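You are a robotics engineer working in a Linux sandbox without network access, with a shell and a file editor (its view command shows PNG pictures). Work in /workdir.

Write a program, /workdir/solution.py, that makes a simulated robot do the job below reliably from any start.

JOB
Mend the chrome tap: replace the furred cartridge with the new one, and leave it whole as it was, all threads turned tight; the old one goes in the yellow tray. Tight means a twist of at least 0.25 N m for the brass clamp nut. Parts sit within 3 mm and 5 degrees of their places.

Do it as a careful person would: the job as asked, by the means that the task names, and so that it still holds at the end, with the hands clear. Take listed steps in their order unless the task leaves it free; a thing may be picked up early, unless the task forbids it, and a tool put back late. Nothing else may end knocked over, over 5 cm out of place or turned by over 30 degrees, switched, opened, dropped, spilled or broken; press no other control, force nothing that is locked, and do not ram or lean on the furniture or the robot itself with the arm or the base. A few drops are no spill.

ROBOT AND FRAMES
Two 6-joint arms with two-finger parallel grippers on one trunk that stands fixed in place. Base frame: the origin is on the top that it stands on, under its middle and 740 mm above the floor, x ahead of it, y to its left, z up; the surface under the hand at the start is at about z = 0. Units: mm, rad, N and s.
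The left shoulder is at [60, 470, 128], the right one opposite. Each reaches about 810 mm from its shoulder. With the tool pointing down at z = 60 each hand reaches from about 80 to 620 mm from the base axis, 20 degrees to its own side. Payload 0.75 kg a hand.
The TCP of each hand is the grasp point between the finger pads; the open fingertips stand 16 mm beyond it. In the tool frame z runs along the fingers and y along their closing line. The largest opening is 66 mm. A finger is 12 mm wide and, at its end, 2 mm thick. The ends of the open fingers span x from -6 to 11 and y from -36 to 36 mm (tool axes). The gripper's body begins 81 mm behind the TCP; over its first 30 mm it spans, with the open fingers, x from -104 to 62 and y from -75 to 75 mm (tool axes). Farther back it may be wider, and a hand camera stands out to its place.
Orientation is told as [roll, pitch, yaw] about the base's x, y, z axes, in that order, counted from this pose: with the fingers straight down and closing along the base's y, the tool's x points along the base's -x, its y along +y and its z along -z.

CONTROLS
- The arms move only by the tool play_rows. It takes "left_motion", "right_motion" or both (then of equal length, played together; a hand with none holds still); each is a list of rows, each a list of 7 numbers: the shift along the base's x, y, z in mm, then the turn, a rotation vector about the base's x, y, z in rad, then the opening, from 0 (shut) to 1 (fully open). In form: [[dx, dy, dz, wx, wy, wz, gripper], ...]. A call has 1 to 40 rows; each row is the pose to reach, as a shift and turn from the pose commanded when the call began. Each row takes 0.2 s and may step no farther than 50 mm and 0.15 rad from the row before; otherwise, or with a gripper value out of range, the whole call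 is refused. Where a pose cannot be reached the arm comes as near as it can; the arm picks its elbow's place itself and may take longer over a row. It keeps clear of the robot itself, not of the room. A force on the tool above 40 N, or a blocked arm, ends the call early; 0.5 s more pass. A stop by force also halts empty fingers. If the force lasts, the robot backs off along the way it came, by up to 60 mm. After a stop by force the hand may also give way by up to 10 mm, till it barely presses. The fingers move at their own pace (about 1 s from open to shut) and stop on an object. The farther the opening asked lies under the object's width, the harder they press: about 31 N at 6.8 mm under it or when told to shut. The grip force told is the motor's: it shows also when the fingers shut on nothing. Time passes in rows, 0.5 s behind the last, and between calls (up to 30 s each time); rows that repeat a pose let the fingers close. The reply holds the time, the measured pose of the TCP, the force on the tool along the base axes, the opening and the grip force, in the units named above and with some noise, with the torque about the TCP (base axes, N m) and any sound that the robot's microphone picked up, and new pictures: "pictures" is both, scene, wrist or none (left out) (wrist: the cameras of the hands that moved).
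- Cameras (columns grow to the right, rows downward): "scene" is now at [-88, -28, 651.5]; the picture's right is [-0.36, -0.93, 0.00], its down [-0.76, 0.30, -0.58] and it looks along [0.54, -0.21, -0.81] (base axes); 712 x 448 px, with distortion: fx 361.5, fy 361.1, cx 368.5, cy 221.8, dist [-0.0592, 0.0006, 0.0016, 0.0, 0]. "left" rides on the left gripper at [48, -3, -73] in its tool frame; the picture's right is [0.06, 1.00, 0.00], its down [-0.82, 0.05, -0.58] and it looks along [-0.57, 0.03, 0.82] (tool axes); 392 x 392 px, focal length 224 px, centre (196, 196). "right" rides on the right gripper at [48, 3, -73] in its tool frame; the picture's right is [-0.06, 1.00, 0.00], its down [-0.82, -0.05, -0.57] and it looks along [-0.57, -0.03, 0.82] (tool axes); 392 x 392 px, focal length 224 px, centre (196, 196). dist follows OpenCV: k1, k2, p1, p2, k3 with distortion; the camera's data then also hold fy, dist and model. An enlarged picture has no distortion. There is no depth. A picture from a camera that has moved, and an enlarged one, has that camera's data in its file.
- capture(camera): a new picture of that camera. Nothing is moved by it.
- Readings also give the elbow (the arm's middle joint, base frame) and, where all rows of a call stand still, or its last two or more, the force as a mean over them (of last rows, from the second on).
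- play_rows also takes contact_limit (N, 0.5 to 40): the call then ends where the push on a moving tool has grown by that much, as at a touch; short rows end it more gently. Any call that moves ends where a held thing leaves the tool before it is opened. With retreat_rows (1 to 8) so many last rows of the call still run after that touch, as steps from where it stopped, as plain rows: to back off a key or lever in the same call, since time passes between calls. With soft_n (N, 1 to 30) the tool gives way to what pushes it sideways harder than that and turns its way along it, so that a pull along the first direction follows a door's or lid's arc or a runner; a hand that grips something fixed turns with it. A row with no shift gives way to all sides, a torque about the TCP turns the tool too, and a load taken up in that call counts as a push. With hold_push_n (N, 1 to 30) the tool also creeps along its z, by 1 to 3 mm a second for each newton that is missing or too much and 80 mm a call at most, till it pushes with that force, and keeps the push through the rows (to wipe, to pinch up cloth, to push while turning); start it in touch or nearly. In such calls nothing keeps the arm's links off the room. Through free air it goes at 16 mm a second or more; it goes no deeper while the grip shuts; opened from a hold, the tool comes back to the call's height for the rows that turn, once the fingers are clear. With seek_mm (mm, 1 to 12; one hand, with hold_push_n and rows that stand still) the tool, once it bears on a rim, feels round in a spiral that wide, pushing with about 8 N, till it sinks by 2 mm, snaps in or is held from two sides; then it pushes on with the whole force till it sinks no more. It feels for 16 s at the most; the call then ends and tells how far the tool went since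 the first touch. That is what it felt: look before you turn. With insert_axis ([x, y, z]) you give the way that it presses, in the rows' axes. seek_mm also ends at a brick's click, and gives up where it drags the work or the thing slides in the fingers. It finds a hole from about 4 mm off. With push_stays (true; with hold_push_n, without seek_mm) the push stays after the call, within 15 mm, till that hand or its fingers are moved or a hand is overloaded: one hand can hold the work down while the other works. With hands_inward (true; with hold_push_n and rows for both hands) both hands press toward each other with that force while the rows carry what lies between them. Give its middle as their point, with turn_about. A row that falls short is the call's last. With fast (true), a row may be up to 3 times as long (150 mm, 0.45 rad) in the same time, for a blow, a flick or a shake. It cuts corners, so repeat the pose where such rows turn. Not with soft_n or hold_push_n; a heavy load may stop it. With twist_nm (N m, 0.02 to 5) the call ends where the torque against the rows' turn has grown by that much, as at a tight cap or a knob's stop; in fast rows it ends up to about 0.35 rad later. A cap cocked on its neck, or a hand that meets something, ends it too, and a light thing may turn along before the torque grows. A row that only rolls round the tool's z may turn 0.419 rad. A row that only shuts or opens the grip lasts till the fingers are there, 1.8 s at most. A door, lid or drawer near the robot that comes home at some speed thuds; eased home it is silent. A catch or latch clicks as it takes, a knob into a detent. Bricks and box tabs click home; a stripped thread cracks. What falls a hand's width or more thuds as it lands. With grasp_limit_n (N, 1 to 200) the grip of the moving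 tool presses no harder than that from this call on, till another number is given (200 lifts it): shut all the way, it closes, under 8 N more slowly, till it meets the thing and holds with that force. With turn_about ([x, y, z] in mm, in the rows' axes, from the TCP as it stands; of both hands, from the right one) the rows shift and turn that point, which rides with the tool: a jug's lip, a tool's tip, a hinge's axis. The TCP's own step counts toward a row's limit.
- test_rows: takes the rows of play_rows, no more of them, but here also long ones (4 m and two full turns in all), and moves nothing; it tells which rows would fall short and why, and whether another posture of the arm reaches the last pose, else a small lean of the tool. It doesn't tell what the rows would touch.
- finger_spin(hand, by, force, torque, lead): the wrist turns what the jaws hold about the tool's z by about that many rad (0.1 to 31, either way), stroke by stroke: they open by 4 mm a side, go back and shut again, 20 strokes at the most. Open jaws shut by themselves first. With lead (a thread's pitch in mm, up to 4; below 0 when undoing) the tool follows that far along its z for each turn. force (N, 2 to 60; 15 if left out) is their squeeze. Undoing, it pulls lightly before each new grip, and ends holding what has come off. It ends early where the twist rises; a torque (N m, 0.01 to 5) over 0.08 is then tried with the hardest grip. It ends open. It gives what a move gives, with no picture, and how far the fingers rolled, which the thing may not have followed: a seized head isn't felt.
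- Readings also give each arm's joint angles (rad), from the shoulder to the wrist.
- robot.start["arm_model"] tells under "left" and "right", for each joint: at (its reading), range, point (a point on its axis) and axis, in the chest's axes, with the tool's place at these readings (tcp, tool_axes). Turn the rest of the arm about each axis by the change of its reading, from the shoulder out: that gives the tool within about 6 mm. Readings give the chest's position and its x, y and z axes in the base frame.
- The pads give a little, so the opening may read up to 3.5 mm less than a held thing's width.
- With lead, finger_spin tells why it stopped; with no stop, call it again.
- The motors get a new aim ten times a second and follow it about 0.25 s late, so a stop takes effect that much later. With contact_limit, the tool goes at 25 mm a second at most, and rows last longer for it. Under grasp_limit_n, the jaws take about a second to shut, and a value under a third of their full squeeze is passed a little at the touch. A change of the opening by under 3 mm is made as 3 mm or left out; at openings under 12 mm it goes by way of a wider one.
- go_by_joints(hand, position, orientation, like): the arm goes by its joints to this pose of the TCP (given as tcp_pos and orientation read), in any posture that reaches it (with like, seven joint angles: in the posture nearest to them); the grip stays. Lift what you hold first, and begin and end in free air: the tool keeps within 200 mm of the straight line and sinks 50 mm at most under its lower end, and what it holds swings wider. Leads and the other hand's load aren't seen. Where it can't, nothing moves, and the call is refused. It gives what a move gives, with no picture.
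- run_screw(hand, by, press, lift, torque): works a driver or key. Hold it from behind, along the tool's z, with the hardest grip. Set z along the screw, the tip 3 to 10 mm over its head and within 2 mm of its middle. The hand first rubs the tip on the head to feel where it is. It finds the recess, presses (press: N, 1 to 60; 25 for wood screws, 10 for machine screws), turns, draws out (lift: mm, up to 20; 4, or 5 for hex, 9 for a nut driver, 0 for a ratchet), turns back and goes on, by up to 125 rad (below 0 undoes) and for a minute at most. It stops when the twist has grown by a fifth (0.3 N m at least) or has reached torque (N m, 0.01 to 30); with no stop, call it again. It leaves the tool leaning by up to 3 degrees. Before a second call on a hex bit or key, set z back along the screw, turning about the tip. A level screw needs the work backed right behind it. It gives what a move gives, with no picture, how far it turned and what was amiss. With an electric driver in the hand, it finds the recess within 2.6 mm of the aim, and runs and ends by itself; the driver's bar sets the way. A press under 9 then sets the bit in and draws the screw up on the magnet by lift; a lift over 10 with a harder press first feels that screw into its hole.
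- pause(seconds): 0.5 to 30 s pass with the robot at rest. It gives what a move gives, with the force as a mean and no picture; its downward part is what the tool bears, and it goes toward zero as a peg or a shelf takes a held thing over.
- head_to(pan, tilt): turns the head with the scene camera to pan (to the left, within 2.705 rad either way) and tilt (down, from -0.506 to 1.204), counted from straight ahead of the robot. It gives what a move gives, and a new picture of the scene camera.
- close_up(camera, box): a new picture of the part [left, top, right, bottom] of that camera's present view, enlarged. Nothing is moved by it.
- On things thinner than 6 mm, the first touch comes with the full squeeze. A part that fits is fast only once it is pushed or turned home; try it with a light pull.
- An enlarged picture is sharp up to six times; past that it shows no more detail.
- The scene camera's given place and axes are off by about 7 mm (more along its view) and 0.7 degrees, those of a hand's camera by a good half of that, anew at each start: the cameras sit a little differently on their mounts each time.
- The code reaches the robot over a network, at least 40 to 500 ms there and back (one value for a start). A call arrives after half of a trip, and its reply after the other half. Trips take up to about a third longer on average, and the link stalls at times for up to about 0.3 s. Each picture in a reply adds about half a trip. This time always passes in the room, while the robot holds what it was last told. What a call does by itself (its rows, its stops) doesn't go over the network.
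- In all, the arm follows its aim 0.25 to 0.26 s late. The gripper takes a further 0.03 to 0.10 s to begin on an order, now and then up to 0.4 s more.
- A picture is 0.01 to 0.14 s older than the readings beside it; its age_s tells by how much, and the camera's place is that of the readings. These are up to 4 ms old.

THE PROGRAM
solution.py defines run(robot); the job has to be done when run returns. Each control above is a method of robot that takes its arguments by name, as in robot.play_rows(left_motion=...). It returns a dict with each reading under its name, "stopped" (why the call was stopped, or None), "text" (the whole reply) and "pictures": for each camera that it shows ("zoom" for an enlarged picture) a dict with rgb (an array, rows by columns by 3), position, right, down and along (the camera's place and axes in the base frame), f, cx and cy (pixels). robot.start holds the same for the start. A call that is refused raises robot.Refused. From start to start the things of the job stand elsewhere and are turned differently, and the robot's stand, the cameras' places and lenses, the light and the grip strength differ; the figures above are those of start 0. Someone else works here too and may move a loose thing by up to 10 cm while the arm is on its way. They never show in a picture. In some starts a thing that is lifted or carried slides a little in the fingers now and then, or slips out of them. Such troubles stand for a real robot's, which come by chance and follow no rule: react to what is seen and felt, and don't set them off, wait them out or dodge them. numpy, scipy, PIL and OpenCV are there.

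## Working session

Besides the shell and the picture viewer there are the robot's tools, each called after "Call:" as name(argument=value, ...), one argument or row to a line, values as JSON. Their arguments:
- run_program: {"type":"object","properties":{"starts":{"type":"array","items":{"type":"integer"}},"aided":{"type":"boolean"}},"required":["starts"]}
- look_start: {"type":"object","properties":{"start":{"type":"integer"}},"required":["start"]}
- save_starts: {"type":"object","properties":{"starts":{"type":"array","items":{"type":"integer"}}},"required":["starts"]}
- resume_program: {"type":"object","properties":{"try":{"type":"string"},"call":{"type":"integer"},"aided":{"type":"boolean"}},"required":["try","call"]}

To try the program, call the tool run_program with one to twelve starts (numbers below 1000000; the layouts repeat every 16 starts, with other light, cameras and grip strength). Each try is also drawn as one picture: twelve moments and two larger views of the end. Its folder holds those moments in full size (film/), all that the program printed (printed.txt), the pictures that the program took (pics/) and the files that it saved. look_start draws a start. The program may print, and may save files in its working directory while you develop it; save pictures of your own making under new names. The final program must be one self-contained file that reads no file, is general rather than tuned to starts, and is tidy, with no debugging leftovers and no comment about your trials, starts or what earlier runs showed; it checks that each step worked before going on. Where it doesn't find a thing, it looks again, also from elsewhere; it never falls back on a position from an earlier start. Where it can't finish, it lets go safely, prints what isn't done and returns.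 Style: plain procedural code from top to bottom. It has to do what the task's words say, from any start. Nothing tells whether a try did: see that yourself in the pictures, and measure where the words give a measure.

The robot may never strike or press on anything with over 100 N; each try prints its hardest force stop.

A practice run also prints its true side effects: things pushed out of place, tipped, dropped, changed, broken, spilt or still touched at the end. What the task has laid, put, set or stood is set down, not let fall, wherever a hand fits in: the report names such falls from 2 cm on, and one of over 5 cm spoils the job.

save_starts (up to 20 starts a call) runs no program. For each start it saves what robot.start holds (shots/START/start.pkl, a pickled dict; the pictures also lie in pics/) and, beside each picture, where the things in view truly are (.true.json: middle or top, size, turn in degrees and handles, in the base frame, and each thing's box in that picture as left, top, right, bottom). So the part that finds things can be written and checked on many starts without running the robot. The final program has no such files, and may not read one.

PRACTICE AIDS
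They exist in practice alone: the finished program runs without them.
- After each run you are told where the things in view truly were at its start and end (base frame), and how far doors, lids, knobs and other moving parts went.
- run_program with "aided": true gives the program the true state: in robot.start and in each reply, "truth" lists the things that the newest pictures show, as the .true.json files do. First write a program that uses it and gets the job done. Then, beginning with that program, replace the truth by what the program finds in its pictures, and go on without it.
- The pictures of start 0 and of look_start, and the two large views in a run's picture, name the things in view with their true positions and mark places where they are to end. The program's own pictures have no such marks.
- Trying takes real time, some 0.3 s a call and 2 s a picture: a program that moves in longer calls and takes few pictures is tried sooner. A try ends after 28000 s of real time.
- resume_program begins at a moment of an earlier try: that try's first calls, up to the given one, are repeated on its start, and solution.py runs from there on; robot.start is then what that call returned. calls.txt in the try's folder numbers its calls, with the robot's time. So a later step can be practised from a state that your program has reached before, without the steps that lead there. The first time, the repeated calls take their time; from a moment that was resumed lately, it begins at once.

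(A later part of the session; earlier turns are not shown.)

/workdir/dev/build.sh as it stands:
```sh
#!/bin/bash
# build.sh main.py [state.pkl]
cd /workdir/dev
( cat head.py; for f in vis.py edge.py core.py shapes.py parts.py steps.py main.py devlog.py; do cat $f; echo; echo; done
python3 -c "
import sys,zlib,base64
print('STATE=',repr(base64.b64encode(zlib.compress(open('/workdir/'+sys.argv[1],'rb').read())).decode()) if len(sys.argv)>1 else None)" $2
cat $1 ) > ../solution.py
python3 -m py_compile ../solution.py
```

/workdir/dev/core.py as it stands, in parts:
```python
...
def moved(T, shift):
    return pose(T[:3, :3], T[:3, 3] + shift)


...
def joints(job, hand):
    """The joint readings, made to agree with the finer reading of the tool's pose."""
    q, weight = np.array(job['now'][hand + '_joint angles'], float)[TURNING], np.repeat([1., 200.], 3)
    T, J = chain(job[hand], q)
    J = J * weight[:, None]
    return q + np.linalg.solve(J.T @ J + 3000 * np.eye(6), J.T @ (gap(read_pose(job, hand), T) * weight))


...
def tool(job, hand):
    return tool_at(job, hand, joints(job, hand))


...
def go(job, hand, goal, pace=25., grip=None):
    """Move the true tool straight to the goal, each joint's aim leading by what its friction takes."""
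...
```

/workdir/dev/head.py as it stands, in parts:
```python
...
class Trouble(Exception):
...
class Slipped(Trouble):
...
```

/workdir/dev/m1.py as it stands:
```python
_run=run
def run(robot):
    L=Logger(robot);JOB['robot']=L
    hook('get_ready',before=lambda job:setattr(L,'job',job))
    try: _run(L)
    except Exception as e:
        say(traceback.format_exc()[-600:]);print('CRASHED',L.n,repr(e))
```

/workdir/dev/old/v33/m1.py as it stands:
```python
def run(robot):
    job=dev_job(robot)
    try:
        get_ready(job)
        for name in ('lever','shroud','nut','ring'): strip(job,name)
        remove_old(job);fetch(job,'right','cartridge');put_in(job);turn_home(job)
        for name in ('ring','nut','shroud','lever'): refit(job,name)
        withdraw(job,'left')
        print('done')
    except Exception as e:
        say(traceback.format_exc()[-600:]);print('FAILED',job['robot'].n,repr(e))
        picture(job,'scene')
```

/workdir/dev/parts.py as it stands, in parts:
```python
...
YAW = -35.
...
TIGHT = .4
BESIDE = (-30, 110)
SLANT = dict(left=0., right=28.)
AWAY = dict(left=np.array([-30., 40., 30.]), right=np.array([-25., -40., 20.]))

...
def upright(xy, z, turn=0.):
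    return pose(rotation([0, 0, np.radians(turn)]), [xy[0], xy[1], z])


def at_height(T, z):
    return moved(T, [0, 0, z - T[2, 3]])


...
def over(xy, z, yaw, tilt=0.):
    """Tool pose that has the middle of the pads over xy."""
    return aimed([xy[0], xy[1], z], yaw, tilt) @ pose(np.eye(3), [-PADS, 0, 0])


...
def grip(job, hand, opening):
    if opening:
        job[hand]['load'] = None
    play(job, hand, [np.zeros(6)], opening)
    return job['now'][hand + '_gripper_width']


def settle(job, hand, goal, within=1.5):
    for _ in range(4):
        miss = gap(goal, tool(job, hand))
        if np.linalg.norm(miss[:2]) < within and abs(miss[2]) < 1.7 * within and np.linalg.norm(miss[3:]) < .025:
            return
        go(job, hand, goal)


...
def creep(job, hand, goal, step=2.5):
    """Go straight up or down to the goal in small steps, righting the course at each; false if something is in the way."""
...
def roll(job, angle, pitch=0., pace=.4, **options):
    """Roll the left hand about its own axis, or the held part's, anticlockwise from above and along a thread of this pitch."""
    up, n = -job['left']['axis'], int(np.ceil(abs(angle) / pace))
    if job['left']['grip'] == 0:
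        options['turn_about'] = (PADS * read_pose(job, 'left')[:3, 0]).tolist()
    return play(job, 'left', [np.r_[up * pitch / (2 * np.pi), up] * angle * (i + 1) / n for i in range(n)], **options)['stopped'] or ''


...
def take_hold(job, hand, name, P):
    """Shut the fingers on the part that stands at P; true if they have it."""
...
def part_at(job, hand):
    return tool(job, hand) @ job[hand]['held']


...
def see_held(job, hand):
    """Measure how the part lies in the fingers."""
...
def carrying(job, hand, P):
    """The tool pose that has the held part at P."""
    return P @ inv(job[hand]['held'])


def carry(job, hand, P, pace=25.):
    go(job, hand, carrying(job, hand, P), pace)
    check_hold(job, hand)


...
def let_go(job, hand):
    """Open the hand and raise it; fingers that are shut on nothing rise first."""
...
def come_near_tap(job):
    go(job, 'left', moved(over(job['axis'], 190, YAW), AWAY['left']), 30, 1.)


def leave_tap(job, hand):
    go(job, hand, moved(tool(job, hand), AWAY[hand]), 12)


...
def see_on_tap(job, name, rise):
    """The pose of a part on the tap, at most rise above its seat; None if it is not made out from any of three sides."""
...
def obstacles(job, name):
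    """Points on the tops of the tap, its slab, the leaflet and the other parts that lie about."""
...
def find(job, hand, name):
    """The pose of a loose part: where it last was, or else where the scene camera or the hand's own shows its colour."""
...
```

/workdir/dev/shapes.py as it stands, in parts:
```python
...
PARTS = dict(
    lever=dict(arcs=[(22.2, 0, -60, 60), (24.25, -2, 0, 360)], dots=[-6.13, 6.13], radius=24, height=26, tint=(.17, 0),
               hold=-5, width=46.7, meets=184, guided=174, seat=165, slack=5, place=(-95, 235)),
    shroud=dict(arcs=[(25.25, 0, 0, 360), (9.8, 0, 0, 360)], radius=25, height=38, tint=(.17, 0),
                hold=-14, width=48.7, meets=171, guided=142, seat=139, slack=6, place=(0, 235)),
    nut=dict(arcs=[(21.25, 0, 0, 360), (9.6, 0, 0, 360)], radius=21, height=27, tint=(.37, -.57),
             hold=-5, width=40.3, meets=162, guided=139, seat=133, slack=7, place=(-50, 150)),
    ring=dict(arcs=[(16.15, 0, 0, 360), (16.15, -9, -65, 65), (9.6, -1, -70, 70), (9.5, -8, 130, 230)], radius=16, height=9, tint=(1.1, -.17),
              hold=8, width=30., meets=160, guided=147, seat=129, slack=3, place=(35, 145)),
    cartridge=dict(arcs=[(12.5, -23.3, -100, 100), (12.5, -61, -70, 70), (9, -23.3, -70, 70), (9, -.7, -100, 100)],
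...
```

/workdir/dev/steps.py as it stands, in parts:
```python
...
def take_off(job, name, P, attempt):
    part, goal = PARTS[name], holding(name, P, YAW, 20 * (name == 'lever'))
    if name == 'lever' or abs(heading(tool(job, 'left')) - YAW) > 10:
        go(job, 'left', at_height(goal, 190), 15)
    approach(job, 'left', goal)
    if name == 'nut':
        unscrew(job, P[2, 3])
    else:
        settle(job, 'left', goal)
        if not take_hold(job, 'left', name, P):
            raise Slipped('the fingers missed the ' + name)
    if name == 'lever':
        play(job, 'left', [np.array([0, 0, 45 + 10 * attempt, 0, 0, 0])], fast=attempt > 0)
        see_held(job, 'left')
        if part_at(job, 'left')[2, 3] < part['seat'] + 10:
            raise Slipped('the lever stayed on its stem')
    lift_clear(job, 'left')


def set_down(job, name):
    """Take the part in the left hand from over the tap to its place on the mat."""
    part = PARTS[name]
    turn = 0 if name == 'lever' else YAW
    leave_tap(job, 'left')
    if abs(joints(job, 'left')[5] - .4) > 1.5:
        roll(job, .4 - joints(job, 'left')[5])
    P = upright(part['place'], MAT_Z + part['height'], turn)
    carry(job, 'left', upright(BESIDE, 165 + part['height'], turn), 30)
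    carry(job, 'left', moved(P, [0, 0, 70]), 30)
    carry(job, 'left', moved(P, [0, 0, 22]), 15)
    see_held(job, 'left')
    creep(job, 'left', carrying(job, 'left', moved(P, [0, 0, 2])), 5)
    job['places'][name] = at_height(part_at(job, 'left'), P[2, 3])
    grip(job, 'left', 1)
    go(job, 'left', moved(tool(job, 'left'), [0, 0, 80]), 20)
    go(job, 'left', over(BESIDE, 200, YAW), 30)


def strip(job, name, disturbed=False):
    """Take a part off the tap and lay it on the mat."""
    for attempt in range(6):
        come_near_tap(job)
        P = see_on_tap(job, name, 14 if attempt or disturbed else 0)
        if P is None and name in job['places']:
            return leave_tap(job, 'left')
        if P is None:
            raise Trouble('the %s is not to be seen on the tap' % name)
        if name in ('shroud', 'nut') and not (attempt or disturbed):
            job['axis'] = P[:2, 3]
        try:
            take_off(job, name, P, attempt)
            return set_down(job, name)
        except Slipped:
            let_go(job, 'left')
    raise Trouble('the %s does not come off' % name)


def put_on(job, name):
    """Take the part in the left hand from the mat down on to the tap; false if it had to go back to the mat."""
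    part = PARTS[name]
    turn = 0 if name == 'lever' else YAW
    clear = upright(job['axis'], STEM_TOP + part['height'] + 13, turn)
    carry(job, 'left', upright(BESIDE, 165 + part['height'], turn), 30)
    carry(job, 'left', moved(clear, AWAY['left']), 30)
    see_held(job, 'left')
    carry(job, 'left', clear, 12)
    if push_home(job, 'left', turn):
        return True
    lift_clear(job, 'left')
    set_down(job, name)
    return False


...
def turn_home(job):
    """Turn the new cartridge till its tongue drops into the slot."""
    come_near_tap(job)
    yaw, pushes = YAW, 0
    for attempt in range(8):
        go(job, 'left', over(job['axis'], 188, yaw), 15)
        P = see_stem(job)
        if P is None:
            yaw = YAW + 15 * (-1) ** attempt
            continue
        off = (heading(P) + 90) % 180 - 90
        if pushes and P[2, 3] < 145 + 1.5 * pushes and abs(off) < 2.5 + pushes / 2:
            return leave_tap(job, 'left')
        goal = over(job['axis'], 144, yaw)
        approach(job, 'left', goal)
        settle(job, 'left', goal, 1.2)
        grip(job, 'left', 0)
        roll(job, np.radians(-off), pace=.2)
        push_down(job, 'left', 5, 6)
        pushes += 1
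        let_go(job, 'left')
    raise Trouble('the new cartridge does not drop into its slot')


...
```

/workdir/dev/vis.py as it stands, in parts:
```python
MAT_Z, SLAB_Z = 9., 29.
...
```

```bash
cd /workdir; awk '$1>=58' runs/039_start115/dev.txt | cut -c1-160 | head -70; for s in 112 113 114 116 117 118 119 120 121 122 123; do echo "-- $s"; grep -E "SLIPPED|TROUBLE|left hand|right hand|creep False" runs/039_start$s/dev.txt | grep -v "torque grew" | cut -c1-130; done
```

```text
58 == strip lever
62   fit lever (3, 3, 0.0) [  0.7  -0.7 165. ] lean [-0. -0.] yaw 1 seen 0.86 | T  [357, 40, 152] y-90 t0
68 grip lever p [  1.8  -1.9 156.7] o [  0.6 -19.2 -35.4] F [-2.0, 3.9, 1.4] Tz -0.09 w 48.3 q6 0.42
69 !! heard: pop, pop
71   fit lever (10, 2, 10) [ -1.1  -0.3 206.2] lean [-2.3  0.9] yaw 0 seen 0.88 | T  [357, 39, 191] y-89 t1
71   held [ -1.3  -0.  -11. ] yaw 0.0
73   fit lever (10, 2, 10) [  0.5  -1.1 205.4] lean [-3.2  2.1] yaw -1 seen 0.83 | T  [357, 39, 191] y-89 t1
73   held [-2.4  0.  -9.5] yaw -1.1
73 == set_down lever
79   fit lever (10, 2, 10) [-92.9 234.2  70. ] lean [-2.7  2.4] yaw 4 seen 0.84 | T  [264, 271, 60] y-84 t0
79   held [ -2.5   0.2 -16.3] yaw 3.8
81   creep False 2 calls, miss [ -3.1   1.6 -32.7] Fz 20.8
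82 !! left hand out of reach, approached as far as the arm can: row 1 (row 1: the arm can't take that pose from this
84 == strip shroud
88   fit shroud (3, 3, 0.0) [  1.   -1.1 139. ] lean [ 0. -0.] yaw 0 seen 0.74 | T  [297, 274, 28] y-79 t0
96 grip shroud p [  5.4  -3.8 124.4] o [ -0.   -0.5 -34.8] F [-1.3, 1.0, -0.7] Tz 0.0 w 41.1 q6 0.34
96 !! SLIPPED the fingers missed the shroud
104   fit shroud (3, 3, 8.4) [  0.4  -0.5 141.7] lean [-0. -0.] yaw 0 seen 0.64 | T  [297, 274, 28] y-79 t0
107   fit shroud (3, 3, 8.4) [ -1.9   0.9 151. ] lean [0. 0.] yaw 0 seen 0.62 | T  [297, 274, 28] y-79 t0
110   fit shroud (3, 3, 8.4) [  0.9  -0.1 141.9] lean [-0. -0.] yaw -0 seen 0.68 | T  [297, 274, 28] y-79 t0
117 grip shroud p [  2.6  -1.4 128. ] o [ -0.    0.  -34.9] F [13.8, -19.3, 2.6] Tz 0.06 w 41.1 q6 0.34
117 !! SLIPPED the fingers missed the shroud
125   fit shroud (3, 3, 8.4) [  1.2  -1.  138.8] lean [0. 0.] yaw 0 seen 0.70 | T  [297, 274, 28] y-79 t0
131 grip shroud p [  4.   -2.7 123. ] o [  0.1  -0.1 -34.7] F [13.1, -17.4, 1.5] Tz 0.0 w 41.1 q6 0.35
131 !! SLIPPED the fingers missed the shroud
139   fit shroud (3, 3, 8.4) [  0.5  -0.5 140.3] lean [ 0. -0.] yaw 0 seen 0.65 | T  [297, 274, 28] y-79 t0
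142   fit shroud (3, 3, 8.4) [  0.1   1.7 146.4] lean [-0. -0.] yaw 0 seen 0.61 | T  [297, 274, 28] y-79 t0
145   fit shroud (3, 3, 8.4) [  0.9  -0.3 140.8] lean [-0. -0.] yaw -0 seen 0.72 | T  [297, 274, 28] y-79 t0
155 grip shroud p [  3.8  -2.4 124.5] o [  0.1   0.3 -35. ] F [-10.0, 16.4, -0.1] Tz -0.03 w 41.1 q6 0.34
155 !! SLIPPED the fingers missed the shroud
163   fit shroud (3, 3, 8.4) [  1.8  -1.4 136.1] lean [ 0. -0.] yaw -0 seen 0.71 | T  [297, 274, 28] y-79 t0
169 grip shroud p [  4.4  -3.4 122.8] o [ -0.1  -0.  -34.7] F [7.6, -10.7, 0.0] Tz 0.03 w 41.1 q6 0.34
169 !! SLIPPED the fingers missed the shroud
177   fit shroud (3, 3, 8.4) [  2.2  -1.9 136.6] lean [-0. -0.] yaw 0 seen 0.64 | T  [297, 274, 28] y-79 t0
180   fit shroud (3, 3, 8.4) [  3.   -3.2 137.4] lean [-0. -0.] yaw 0 seen 0.72 | T  [297, 274, 28] y-79 t0
190 grip shroud p [  7.3  -5.  120.5] o [  0.3   0.4 -34.4] F [-4.8, 6.5, 0.1] Tz -0.02 w 40.5 q6 0.35
190 !! SLIPPED the fingers missed the shroud
196 !! TROUBLE the shroud does not come off
196 == clear_hands
-- 112
100   creep False 2 calls, miss [-0.1 -0.1 31.9] Fz -12.6
-- 113
-- 114
99   creep False 2 calls, miss [ 0.1  0.  31.7] Fz -18.8
297   creep False 9 calls, miss [ 0.7 -0.3 -8. ] Fz 10.6
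298 !! stopped in row 3 (right hand): it sank and bears again, or is held from two sides; the commanded pose is now t
-- 116
103   creep False 2 calls, miss [-0.   0.  31.9] Fz -12.5
295   creep False 7 calls, miss [-0.5  0.8 -8.3] Fz 8.1
407   creep False 14 calls, miss [ -1.2   0.1 -22.2] Fz 3.5
408 !! stopped in row 3 (left hand): it sank and bears again, or is held from two sides; the commanded pose is now th
554   creep False 11 calls, miss [ 0.5 -0.1 -5.7] Fz 8.5
555 !! stopped in row 3 (left hand): it sank and bears again, or is held from two sides; the commanded pose is now th
-- 117
99   creep False 2 calls, miss [ 0.1 -0.  31.8] Fz -17.0
-- 118
-- 119
99   creep False 2 calls, miss [ 0.5 -0.  31.7] Fz -23.3
-- 120
505 !! left hand out of reach, approached as far as the arm can: row 5 (row 5: the arm is stretched; short by 3.0 mm 
-- 121
-- 122
-- 123
```

View /workdir/runs/039_start115/film.png

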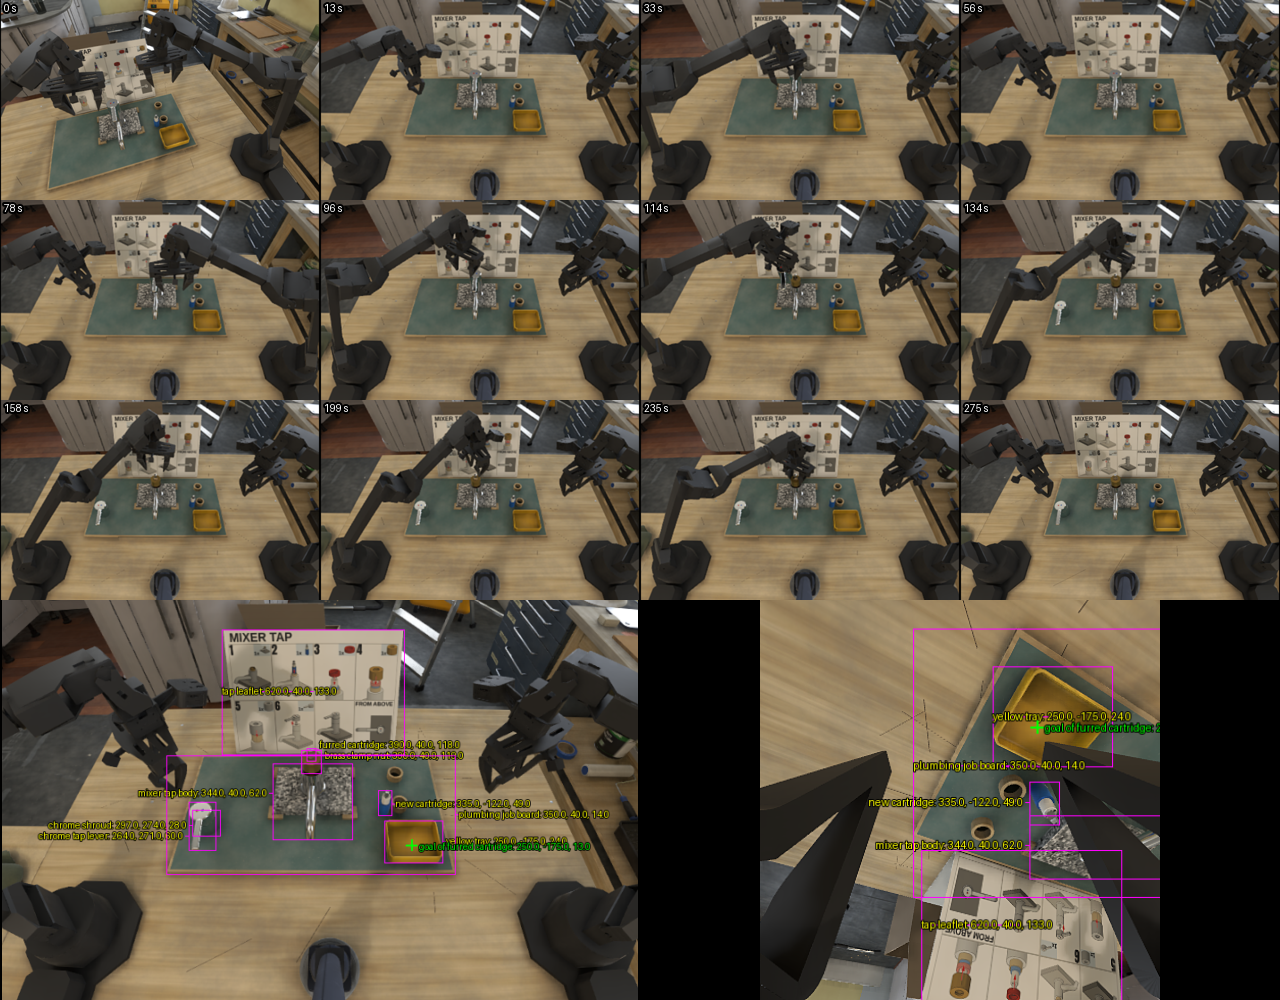

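```bash
cd /workdir; grep -h -A1 "grip lever p" runs/03[359]_start*/dev.txt | grep -A1 "o \[.*-[12][0-9]\.[0-9] -3" | grep grip | awk '{print $0}' | sed 's/.*p \[//; s/\] o.*w / /; s/q6.*//' | awk '{printf "%s/%s  ", $3,$4}'; echo; grep -h "held" runs/03[359]_start*/dev.txt | awk '$1>=66 && $1<=73' | awk '{printf "%s ", $0}' | sed 's/[0-9]*   held//g; s/yaw [-0-9.]*//g' | cut -c1-1500; grep -h "grip shroud" runs/03[359]_start*/dev.txt | sed 's/.*p \[//; s/\] o.*w / /; s/q6.*//' | awk '{printf "%s/%s  ", $3,$4}'
```

```text
160.8/46.8  158.7/46.8  160.6/46.9  160.7/47.0  158.9/47.0  159.5/46.8  163.6/47.0  161.7/46.6  162.4/46.9  162.4/46.8  162.3/46.5  162./46.8  161.2/47.0  159.2/46.7  160.4/46.8  161.7/46.8  156.7/48.3  158.5/47.0  160.4/47.0  159.4/47.0  160.1/46.2  161.2/46.8  162.9/47.0  159.6/47.0  160.8/46.5  
 [ 3.3  0.2 -5.4]   [ 3.1  0.3 -5.1]   [ 1.4  0.2 -7.9]   [ 1.2  0.2 -7.6]   [ 3.5  0.2 -4.7]   [ 3.4  0.3 -5.3]   [ 2.5  0.5 -3.7]   [ 1.3  0.2 -5.2]   [ 0.4  0.2 -3.8]   [ 1.   0.4 -5.8]   [ 0.6  0.5 -5.1]   [ 4.2  0.3 -6.1]   [ 3.6  0.3 -3. ]   [ 3.4  0.3 -2.6]   [ 6.5  0.4 -3.5]   [ 2.   0.2 -5. ]   [ 1.5  0.3 -4.1]   [ 3.5  0.2 -3.7]   [ 3.2  0.2 -3.1]   [ 5.7  0.3 -2.4]   [ 5.6  0.3 -2.4]   [ 3.1  0.4 -4.6]   [ 2.3  0.4 -3.2]   [ 3.6  0.1 -4.9]   [ 3.1  0.1 -4.5]   [ 6.6  0.4 -1.9]   [ 3.4  0.4 -6.2]   [ 2.6  0.3 -7.7]   [ 4.1  0.2 -4.2]   [ -1.3  -0.  -11. ]   [-2.4  0.  -9.5]   [ 2.5  0.4 -5.2]   [ 1.7  0.4 -3.8]   [ 2.9  0.2 -5.2]   [ 6.2  0.5 -6.4]   [ 3.4  0.3 -4.4]   [ 2.6  0.2 -2.3]   [ 2.6  0.2 -2.1]   [ 1.5  0.3 -7.5]   [ 1.5  0.3 -7.5]   [ 5.   0.4 -6.3]   [ 4.6  0.5 -5.6]  
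126.4/48.6  32.7/48.6  124.8/48.8  30.8/48.4  123.9/48.6  31.5/48.6  123.6/48.6  31.4/48.2  123.4/48.5  32./47.7  125.8/48.5  31.5/48.7  122.6/48.8  32.4/48.8  125.3/48.6  30./48.6  122.9/48.5  30.5/48.5  123.7/48.6  31.6/48.6  124.3/48.5  30.6/48.5  125.1/48.6  122.3/48.6  29.9/48.6  125.6/48.6  29.1/48.6  125.1/48.6  31.5/48.3  123.7/48.7  30.2/47.8  124.4/48.7  30.8/48.7  123.1/48.6  30.5/48.6  124.4/48.6  32.3/48.6  124.4/41.1  128./41.1  123./41.1  124.5/41.1  122.8/41.1  120.5/40.5  128.3/48.7  30.4/48.7  125.6/48.5  31.3/48.5  129.6/48.6  30.3/48.6  126.4/48.4  31.4/48.4  125.2/48.8  32.6/48.8  127.7/48.6  32.5/48.6  123./48.6  31./48.6  124.8/48.6  30.6/48.6  
```

```bash
cd /workdir/dev; python3 - <<'EOF'
s=open('shapes.py').read()
s=s.replace("hold=-5, width=46.7, meets=184, guided=174, seat=165, slack=5, place=(-95, 235))","hold=-3, width=46.7, meets=184, guided=174, seat=165, slack=5)")
for p in (", place=(0, 235)",", place=(-50, 150)",", place=(35, 145)"): s=s.replace(p,"")
open('shapes.py','w').write(s)
s=open('parts.py').read()
s=s.replace("BESIDE = (-30, 110)\n","BESIDE = (-30, 110)\nPLACES = [(-95, 235), (0, 235), (-50, 150), (35, 145), (75, 230), (-135, 140)]\n")
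open('parts.py','w').write(s)
s=open('steps.py').read()
s=s.replace("""        settle(job, 'left', goal)
        if not take_hold(job, 'left', name, P):
            raise Slipped('the fingers missed the ' + name)
    if name == 'lever':
""","""        settle(job, 'left', goal, 1.2)
        if not take_hold(job, 'left', name, P):
            raise Slipped('the fingers missed the ' + name)
    if name == 'lever':
        if tool(job, 'left')[2, 3] < PARTS['shroud']['seat'] + 19.5:
            raise Slipped('the fingers reach past the lever to the shroud')
""")
old=s[s.index("def set_down(job, name):"):s.index("def put_on(job, name):")]
new='''def set_down(job, name):
    """Take the part in the left hand from over the tap to a free place on the mat."""
    part, taken = PARTS[name], obstacles(job, name)[:, :2]
    turn = 0 if name == 'lever' else YAW
    leave_tap(job, 'left')
    if abs(joints(job, 'left')[5] - .4) > 1.5:
        roll(job, .4 - joints(job, 'left')[5])
    carry(job, 'left', upright(BESIDE, 165 + part['height'], turn), 30)
    for place in PLACES:
        if np.linalg.norm(taken - place, axis=1).min() < part['radius'] + 20:
            continue
        P = upright(place, MAT_Z + part['height'], turn)
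        carry(job, 'left', moved(P, [0, 0, 70]), 30)
        carry(job, 'left', moved(P, [0, 0, 22]), 15)
        see_held(job, 'left')
        if creep(job, 'left', carrying(job, 'left', moved(P, [0, 0, 2])), 5) or part_at(job, 'left')[2, 3] < P[2, 3] + 8:
            job['places'][name] = at_height(part_at(job, 'left'), P[2, 3])
            grip(job, 'left', 1)
            go(job, 'left', moved(tool(job, 'left'), [0, 0, 80]), 20)
            return go(job, 'left', over(BESIDE, 200, YAW), 30)
        carry(job, 'left', moved(P, [0, 0, 70]), 15)
    raise Trouble('there is no free place on the mat for the ' + name)


def strip(job, name, disturbed=False):
    """Take a part off the tap and lay it on the mat; if it slips out on the way, see where it has got to."""
    for attempt in range(6):
        fell = job['places'].get(name)
        if fell is not None and np.hypot(*fell[:2, 3]) > 40:
            return find(job, 'left', name)
        come_near_tap(job)
        P = see_on_tap(job, name, 14 if attempt or disturbed else 0)
        if P is None and fell is not None:
            return find(job, 'left', name)
        if P is None:
            raise Trouble('the %s is not to be seen on the tap' % name)
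        if name in ('shroud', 'nut') and not (attempt or disturbed):
            job['axis'] = P[:2, 3]
        try:
            take_off(job, name, P, attempt)
            return set_down(job, name)
        except Slipped:
            let_go(job, 'left')
    raise Trouble('the %s does not come off' % name)


'''
s=s.replace(old,new)
open('steps.py','w').write(s)
EOF
./build.sh m1.py; cat > sum.sh <<'EOF'
#!/bin/bash
# sum.sh RUN : unusual events per start
for d in /workdir/runs/$1_start*; do o=$(grep -E "SLIPPED|TROUBLE|left hand|right hand|creep False|thud|crack|Error" $d/dev.txt | grep -vE "torque grew|it sank and|out of reach|creep False [0-9] calls, miss \[.* 3[0-9]\.[0-9 ]\]" | cut -c1-110); [ -n "$o" ] && echo "-- ${d##*start}" && echo "$o"; done; true
EOF
chmod +x sum.sh
```

```text
(no output)
```

Call:
run_program(
  starts=[115,124,125,126,127,128,129,130,131,132,133,134],
  aided=true,
)

```text
start 115: the program ran to its end; ended at 828 s after 637 calls; force stops 0; side effects: none; picture: runs/040_start115/film.png
truly, at the start (base frame, mm): new cartridge middle [335.0, -122.0, 49.0], turned -19.0 degrees; chrome shroud middle [390.0, 40.0, 120.0], turned -90.0 degrees; chrome tap lever middle [357.0, 40.0, 152.0], turned -90.0 degrees; yellow tray top [250.0, -175.0, 13.0], turned -90.0 degrees; yellow tray middle [250.0, -175.0, 24.0], turned -90.0 degrees; mixer tap body middle [344.0, 40.0, 62.0], turned -90.0 degrees; plumbing job board middle [350.0, 40.0, 14.0], turned -90.0 degrees; tap leaflet middle [620.0, 40.0, 133.0], turned -90.0 degrees
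truly, at the end (base frame, mm): new cartridge middle [389.0, 41.0, 118.0], turned -90.0 degrees; chrome shroud middle [389.0, 41.0, 120.0], turned -89.0 degrees; chrome tap lever middle [356.0, 42.0, 152.0], turned -91.0 degrees; furred cartridge middle [255.0, -183.0, 26.0], turned 18.0 degrees; yellow tray top [250.0, -175.0, 13.0], turned -90.0 degrees; yellow tray middle [250.0, -175.0, 24.0], turned -90.0 degrees; mixer tap body middle [343.0, 41.0, 62.0], turned -90.0 degrees; plumbing job board middle [350.0, 40.0, 14.0], turned -90.0 degrees; tap leaflet middle [620.0, 40.0, 133.0], turned -90.0 degrees
The tap has its new cartridge and is whole again; the old one is in the tray.

start 124: the program ran to its end; ended at 801 s after 650 calls; force stops 0; side effects: none; picture: runs/040_start124/film.png
truly, at the start (base frame, mm): new cartridge middle [358.0, -132.0, 49.0], turned -4.0 degrees; chrome shroud middle [290.0, 40.0, 120.0], turned -90.0 degrees; chrome tap lever middle [257.0, 40.0, 152.0], turned -90.0 degrees; yellow tray top [150.0, -175.0, 13.0], turned -90.0 degrees; mixer tap body middle [244.0, 40.0, 62.0], turned -90.0 degrees; plumbing job board middle [250.0, 40.0, 14.0], turned -90.0 degrees; yellow tray middle [150.0, -175.0, 24.0], turned -90.0 degrees; tap leaflet middle [524.0, 37.0, 133.0], turned -91.0 degrees
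truly, at the end (base frame, mm): new cartridge middle [289.0, 41.0, 118.0], turned 92.0 degrees; chrome shroud middle [289.0, 41.0, 120.0], turned -91.0 degrees; chrome tap lever middle [256.0, 42.0, 152.0], turned -91.0 degrees; furred cartridge middle [149.0, -181.0, 26.0], turned 19.0 degrees; yellow tray top [150.0, -175.0, 13.0], turned -90.0 degrees; yellow tray middle [150.0, -175.0, 24.0], turned -90.0 degrees; mixer tap body middle [243.0, 41.0, 62.0], turned -90.0 degrees; plumbing job board middle [250.0, 40.0, 14.0], turned -90.0 degrees
The tap has its new cartridge and is whole again; the old one is in the tray.

start 125: the program ran to its end; ended at 869 s after 579 calls; force stops 0; side effects: none; picture: runs/040_start125/film.png
truly, at the start (base frame, mm): new cartridge middle [477.0, -98.0, 49.0], turned -63.0 degrees; chrome shroud middle [390.0, 40.0, 120.0], turned -90.0 degrees; chrome tap lever middle [357.0, 40.0, 152.0], turned -90.0 degrees; yellow tray top [250.0, -175.0, 13.0], turned -90.0 degrees; yellow tray middle [250.0, -175.0, 24.0], turned -90.0 degrees; mixer tap body middle [344.0, 40.0, 62.0], turned -90.0 degrees; plumbing job board middle [350.0, 40.0, 14.0], turned -90.0 degrees; tap leaflet middle [621.0, 49.0, 133.0], turned -90.0 degrees
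truly, at the end (base frame, mm): chrome shroud middle [390.0, 41.0, 120.0], turned -90.0 degrees; chrome tap lever middle [357.0, 41.0, 152.0], turned -89.0 degrees; furred cartridge middle [254.0, -182.0, 26.0], turned 21.0 degrees; yellow tray top [250.0, -175.0, 13.0], turned -90.0 degrees; yellow tray middle [250.0, -175.0, 24.0], turned -90.0 degrees; mixer tap body middle [343.0, 41.0, 62.0], turned -90.0 degrees; plumbing job board middle [350.0, 40.0, 14.0], turned -90.0 degrees; tap leaflet middle [621.0, 49.0, 133.0], turned -90.0 degrees
The tap has its new cartridge and is whole again; the old one is in the tray.

start 126: the program ran to its end; ended at 706 s after 584 calls; force stops 0; side effects: none; picture: runs/040_start126/film.png
truly, at the start (base frame, mm): new cartridge middle [390.0, -106.0, 49.0], turned -72.0 degrees; chrome shroud middle [390.0, 40.0, 120.0], turned -90.0 degrees; chrome tap lever middle [357.0, 40.0, 152.0], turned -90.0 degrees; yellow tray top [250.0, -175.0, 13.0], turned -90.0 degrees; yellow tray middle [250.0, -175.0, 24.0], turned -90.0 degrees; mixer tap body middle [344.0, 40.0, 62.0], turned -90.0 degrees; plumbing job board middle [350.0, 40.0, 14.0], turned -90.0 degrees; tap leaflet middle [620.0, 40.0, 133.0], turned -90.0 degrees
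truly, at the end (base frame, mm): new cartridge middle [389.0, 41.0, 118.0], turned -89.0 degrees; chrome shroud middle [389.0, 41.0, 120.0], turned -82.0 degrees; chrome tap lever middle [356.0, 42.0, 152.0], turned -92.0 degrees; furred cartridge middle [256.0, -184.0, 26.0], turned 20.0 degrees; yellow tray top [250.0, -175.0, 13.0], turned -90.0 degrees; yellow tray middle [250.0, -175.0, 24.0], turned -90.0 degrees; mixer tap body middle [343.0, 41.0, 62.0], turned -90.0 degrees; plumbing job board middle [350.0, 40.0, 14.0], turned -90.0 degrees; tap leaflet middle [620.0, 40.0, 133.0], turned -90.0 degrees
The tap has its new cartridge and is whole again; the old one is in the tray.

start 127: the program ran to its end; ended at 744 s after 576 calls; force stops 0; side effects: none; picture: runs/040_start127/film.png
truly, at the start (base frame, mm): new cartridge middle [367.0, -124.0, 49.0], turned -20.0 degrees; chrome shroud middle [390.0, 40.0, 120.0], turned -90.0 degrees; chrome tap lever middle [357.0, 40.0, 152.0], turned -90.0 degrees; yellow tray top [250.0, -175.0, 13.0], turned -90.0 degrees; mixer tap body middle [344.0, 40.0, 62.0], turned -90.0 degrees; plumbing job board middle [350.0, 40.0, 14.0], turned -90.0 degrees; yellow tray middle [250.0, -175.0, 24.0], turned -90.0 degrees; tap leaflet middle [623.0, 23.0, 133.0], turned -90.0 degrees
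truly, at the end (base frame, mm): new cartridge middle [389.0, 41.0, 118.0], turned -89.0 degrees; chrome shroud middle [389.0, 41.0, 120.0], turned -91.0 degrees; chrome tap lever middle [356.0, 41.0, 152.0], turned -90.0 degrees; furred cartridge middle [256.0, -184.0, 26.0], turned 18.0 degrees; yellow tray top [250.0, -175.0, 13.0], turned -90.0 degrees; yellow tray middle [250.0, -175.0, 24.0], turned -90.0 degrees; mixer tap body middle [343.0, 41.0, 62.0], turned -90.0 degrees; plumbing job board middle [350.0, 40.0, 14.0], turned -90.0 degrees
The tap has its new cartridge and is whole again; the old one is in the tray.

start 128: the program ran to its end; ended at 779 s after 588 calls; force stops 0; side effects: none; picture: runs/040_start128/film.png
truly, at the start (base frame, mm): new cartridge middle [375.0, -184.0, 49.0], turned 120.0 degrees; chrome shroud middle [290.0, 40.0, 120.0], turned -90.0 degrees; chrome tap lever middle [257.0, 40.0, 152.0], turned -90.0 degrees; yellow tray top [150.0, -175.0, 13.0], turned -90.0 degrees; mixer tap body middle [244.0, 40.0, 62.0], turned -90.0 degrees; plumbing job board middle [250.0, 40.0, 14.0], turned -90.0 degrees; yellow tray middle [150.0, -175.0, 24.0], turned -90.0 degrees; tap leaflet middle [520.0, 40.0, 133.0], turned -90.0 degrees
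truly, at the end (base frame, mm): new cartridge middle [289.0, 41.0, 118.0], turned 90.0 degrees; chrome shroud middle [290.0, 41.0, 120.0], turned -89.0 degrees; chrome tap lever middle [257.0, 42.0, 152.0], turned -91.0 degrees; furred cartridge middle [150.0, -185.0, 26.0], turned 20.0 degrees; yellow tray top [150.0, -175.0, 13.0], turned -90.0 degrees; yellow tray middle [150.0, -175.0, 24.0], turned -90.0 degrees; mixer tap body middle [243.0, 41.0, 62.0], turned -90.0 degrees; plumbing job board middle [250.0, 40.0, 14.0], turned -90.0 degrees; tap leaflet middle [520.0, 40.0, 133.0], turned -90.0 degrees
The tap has its new cartridge and is whole again; the old one is in the tray.

start 129: the program ran to its end; ended at 888 s after 705 calls; force stops 0; side effects: none; picture: runs/040_start129/film.png
truly, at the start (base frame, mm): new cartridge middle [405.0, -91.0, 49.0], turned 174.0 degrees; chrome shroud middle [390.0, 40.0, 120.0], turned -90.0 degrees; chrome tap lever middle [357.0, 40.0, 152.0], turned -90.0 degrees; yellow tray top [250.0, -175.0, 13.0], turned -90.0 degrees; mixer tap body middle [344.0, 40.0, 62.0], turned -90.0 degrees; yellow tray middle [250.0, -175.0, 24.0], turned -90.0 degrees; plumbing job board middle [350.0, 40.0, 14.0], turned -90.0 degrees; tap leaflet middle [624.0, 48.0, 133.0], turned -90.0 degrees
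truly, at the end (base frame, mm): chrome shroud middle [389.0, 41.0, 120.0], turned -90.0 degrees; chrome tap lever middle [356.0, 42.0, 152.0], turned -90.0 degrees; furred cartridge middle [254.0, -182.0, 26.0], turned 21.0 degrees; yellow tray top [250.0, -175.0, 13.0], turned -90.0 degrees; yellow tray middle [250.0, -175.0, 24.0], turned -90.0 degrees; mixer tap body middle [343.0, 41.0, 62.0], turned -90.0 degrees; plumbing job board middle [350.0, 40.0, 14.0], turned -90.0 degrees; tap leaflet middle [624.0, 48.0, 133.0], turned -90.0 degrees
The tap has its new cartridge and is whole again; the old one is in the tray.

start 130: the program ran to its end; ended at 820 s after 586 calls; force stops 0; side effects: none; picture: runs/040_start130/film.png
truly, at the start (base frame, mm): new cartridge middle [485.0, -90.0, 49.0], turned -7.0 degrees; chrome shroud middle [390.0, 40.0, 120.0], turned -90.0 degrees; chrome tap lever middle [357.0, 40.0, 152.0], turned -90.0 degrees; yellow tray top [250.0, -175.0, 13.0], turned -90.0 degrees; mixer tap body middle [344.0, 40.0, 62.0], turned -90.0 degrees; yellow tray middle [250.0, -175.0, 24.0], turned -90.0 degrees; plumbing job board middle [350.0, 40.0, 14.0], turned -90.0 degrees; tap leaflet middle [620.0, 40.0, 133.0], turned -90.0 degrees
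truly, at the end (base frame, mm): chrome shroud middle [389.0, 41.0, 120.0], turned -88.0 degrees; chrome tap lever middle [356.0, 42.0, 152.0], turned -91.0 degrees; furred cartridge middle [255.0, -183.0, 26.0], turned 16.0 degrees; yellow tray top [250.0, -175.0, 13.0], turned -90.0 degrees; yellow tray middle [250.0, -175.0, 24.0], turned -90.0 degrees; mixer tap body middle [342.0, 41.0, 62.0], turned -90.0 degrees; plumbing job board middle [350.0, 40.0, 14.0], turned -90.0 degrees; tap leaflet middle [620.0, 40.0, 133.0], turned -90.0 degrees
The tap has its new cartridge and is whole again; the old one is in the tray.

start 131: the program ran to its end; ended at 693 s after 583 calls; force stops 0; side effects: none; picture: runs/040_start131/film.png
truly, at the start (base frame, mm): new cartridge middle [335.0, -122.0, 49.0], turned -19.0 degrees; chrome shroud middle [390.0, 40.0, 120.0], turned -90.0 degrees; chrome tap lever middle [357.0, 40.0, 152.0], turned -90.0 degrees; yellow tray top [250.0, -175.0, 13.0], turned -90.0 degrees; yellow tray middle [250.0, -175.0, 24.0], turned -90.0 degrees; mixer tap body middle [344.0, 40.0, 62.0], turned -90.0 degrees; plumbing job board middle [350.0, 40.0, 14.0], turned -90.0 degrees; tap leaflet middle [620.0, 40.0, 133.0], turned -90.0 degrees
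truly, at the end (base frame, mm): new cartridge middle [389.0, 42.0, 118.0], turned -89.0 degrees; chrome shroud middle [389.0, 41.0, 120.0], turned -85.0 degrees; chrome tap lever middle [356.0, 42.0, 152.0], turned -91.0 degrees; furred cartridge middle [253.0, -181.0, 26.0], turned 20.0 degrees; yellow tray top [250.0, -175.0, 13.0], turned -90.0 degrees; yellow tray middle [250.0, -175.0, 24.0], turned -90.0 degrees; mixer tap body middle [343.0, 41.0, 62.0], turned -90.0 degrees; plumbing job board middle [350.0, 40.0, 14.0], turned -90.0 degrees; tap leaflet middle [620.0, 40.0, 133.0], turned -90.0 degrees
The tap has its new cartridge and is whole again; the old one is in the tray.

start 132: the program ran to its end; ended at 735 s after 594 calls; force stops 0; side effects: none; picture: runs/040_start132/film.png
truly, at the start (base frame, mm): new cartridge middle [456.0, -102.0, 49.0], turned -109.0 degrees; chrome shroud middle [390.0, 40.0, 120.0], turned -90.0 degrees; chrome tap lever middle [357.0, 40.0, 152.0], turned -90.0 degrees; yellow tray top [250.0, -175.0, 13.0], turned -90.0 degrees; yellow tray middle [250.0, -175.0, 24.0], turned -90.0 degrees; mixer tap body middle [344.0, 40.0, 62.0], turned -90.0 degrees; plumbing job board middle [350.0, 40.0, 14.0], turned -90.0 degrees; green work shorts middle [111.0, 795.0, 33.0], its own corners (two of the hem, then the upper outer ends) [[59.0, 803.0, 1.0], [64.0, 686.0, 1.0], [172.0, 672.0, 3.0], [199.0, 821.0, 3.0]], the middle of its top edge [127.0, 716.0, 1.0], 18% lying open; tap leaflet middle [620.0, 40.0, 133.0], turned -90.0 degrees
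truly, at the end (base frame, mm): chrome shroud middle [389.0, 41.0, 120.0], turned -87.0 degrees; chrome tap lever middle [356.0, 41.0, 152.0], turned -89.0 degrees; furred cartridge middle [254.0, -182.0, 26.0], turned 19.0 degrees; yellow tray top [250.0, -175.0, 13.0], turned -90.0 degrees; yellow tray middle [250.0, -175.0, 24.0], turned -90.0 degrees; mixer tap body middle [342.0, 41.0, 62.0], turned -90.0 degrees; plumbing job board middle [350.0, 40.0, 14.0], turned -90.0 degrees; tap leaflet middle [620.0, 40.0, 133.0], turned -90.0 degrees
The tap has its new cartridge and is whole again; the old one is in the tray.

start 133: the program ran to its end; ended at 768 s after 612 calls; force stops 0; side effects: none; picture: runs/040_start133/film.png
truly, at the start (base frame, mm): new cartridge middle [370.0, -169.0, 49.0], turned -136.0 degrees; chrome shroud middle [290.0, -10.0, 120.0], turned -90.0 degrees; chrome tap lever middle [257.0, -10.0, 152.0], turned -90.0 degrees; yellow tray top [150.0, -225.0, 13.0], turned -90.0 degrees; mixer tap body middle [244.0, -10.0, 62.0], turned -90.0 degrees; plumbing job board middle [250.0, -10.0, 14.0], turned -90.0 degrees; yellow tray middle [150.0, -225.0, 24.0], turned -90.0 degrees; tap leaflet middle [520.0, -10.0, 133.0], turned -90.0 degrees
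truly, at the end (base frame, mm): new cartridge middle [289.0, -9.0, 118.0], turned -89.0 degrees; chrome shroud middle [289.0, -9.0, 120.0], turned -91.0 degrees; chrome tap lever middle [256.0, -9.0, 152.0], turned -90.0 degrees; furred cartridge middle [146.0, -235.0, 25.0], turned -162.0 degrees; yellow tray top [150.0, -225.0, 13.0], turned -90.0 degrees; yellow tray middle [150.0, -225.0, 24.0], turned -90.0 degrees; mixer tap body middle [243.0, -9.0, 62.0], turned -90.0 degrees; plumbing job board middle [250.0, -10.0, 14.0], turned -90.0 degrees; tap leaflet middle [520.0, -10.0, 133.0], turned -90.0 degrees
The tap has its new cartridge and is whole again; the old one is in the tray.

start 134: the program ran to its end; ended at 817 s after 571 calls; force stops 1, the hardest at 40 N; side effects: none; picture: runs/040_start134/film.png
truly, at the start (base frame, mm): new cartridge middle [453.0, -109.0, 49.0], turned -140.0 degrees; chrome shroud middle [390.0, 40.0, 120.0], turned -90.0 degrees; chrome tap lever middle [357.0, 40.0, 152.0], turned -90.0 degrees; yellow tray top [250.0, -175.0, 13.0], turned -90.0 degrees; yellow tray middle [250.0, -175.0, 24.0], turned -90.0 degrees; mixer tap body middle [344.0, 40.0, 62.0], turned -90.0 degrees; plumbing job board middle [350.0, 40.0, 14.0], turned -90.0 degrees; tap leaflet middle [620.0, 40.0, 133.0], turned -90.0 degrees
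truly, at the end (base frame, mm): new cartridge middle [381.0, 47.0, 118.0], turned -89.0 degrees; brass clamp nut middle [381.0, 47.0, 119.0], turned -101.0 degrees; chrome shroud middle [378.0, 280.0, 28.0], turned -88.0 degrees; chrome tap lever middle [246.0, 277.0, 22.0], turned -88.0 degrees; furred cartridge middle [253.0, -178.0, 26.0], turned 20.0 degrees; yellow tray top [248.0, -173.0, 13.0], turned -89.0 degrees; tap leaflet middle [620.0, 40.0, 133.0], turned -90.0 degrees; mixer tap body middle [335.0, 46.0, 62.0], turned -89.0 degrees; plumbing job board middle [343.0, 45.0, 14.0], turned -89.0 degrees; yellow tray middle [248.0, -173.0, 24.0], turned -89.0 degrees
Stopped: the shroud was not found. Not done: put the shroud back; put the lever back.
```

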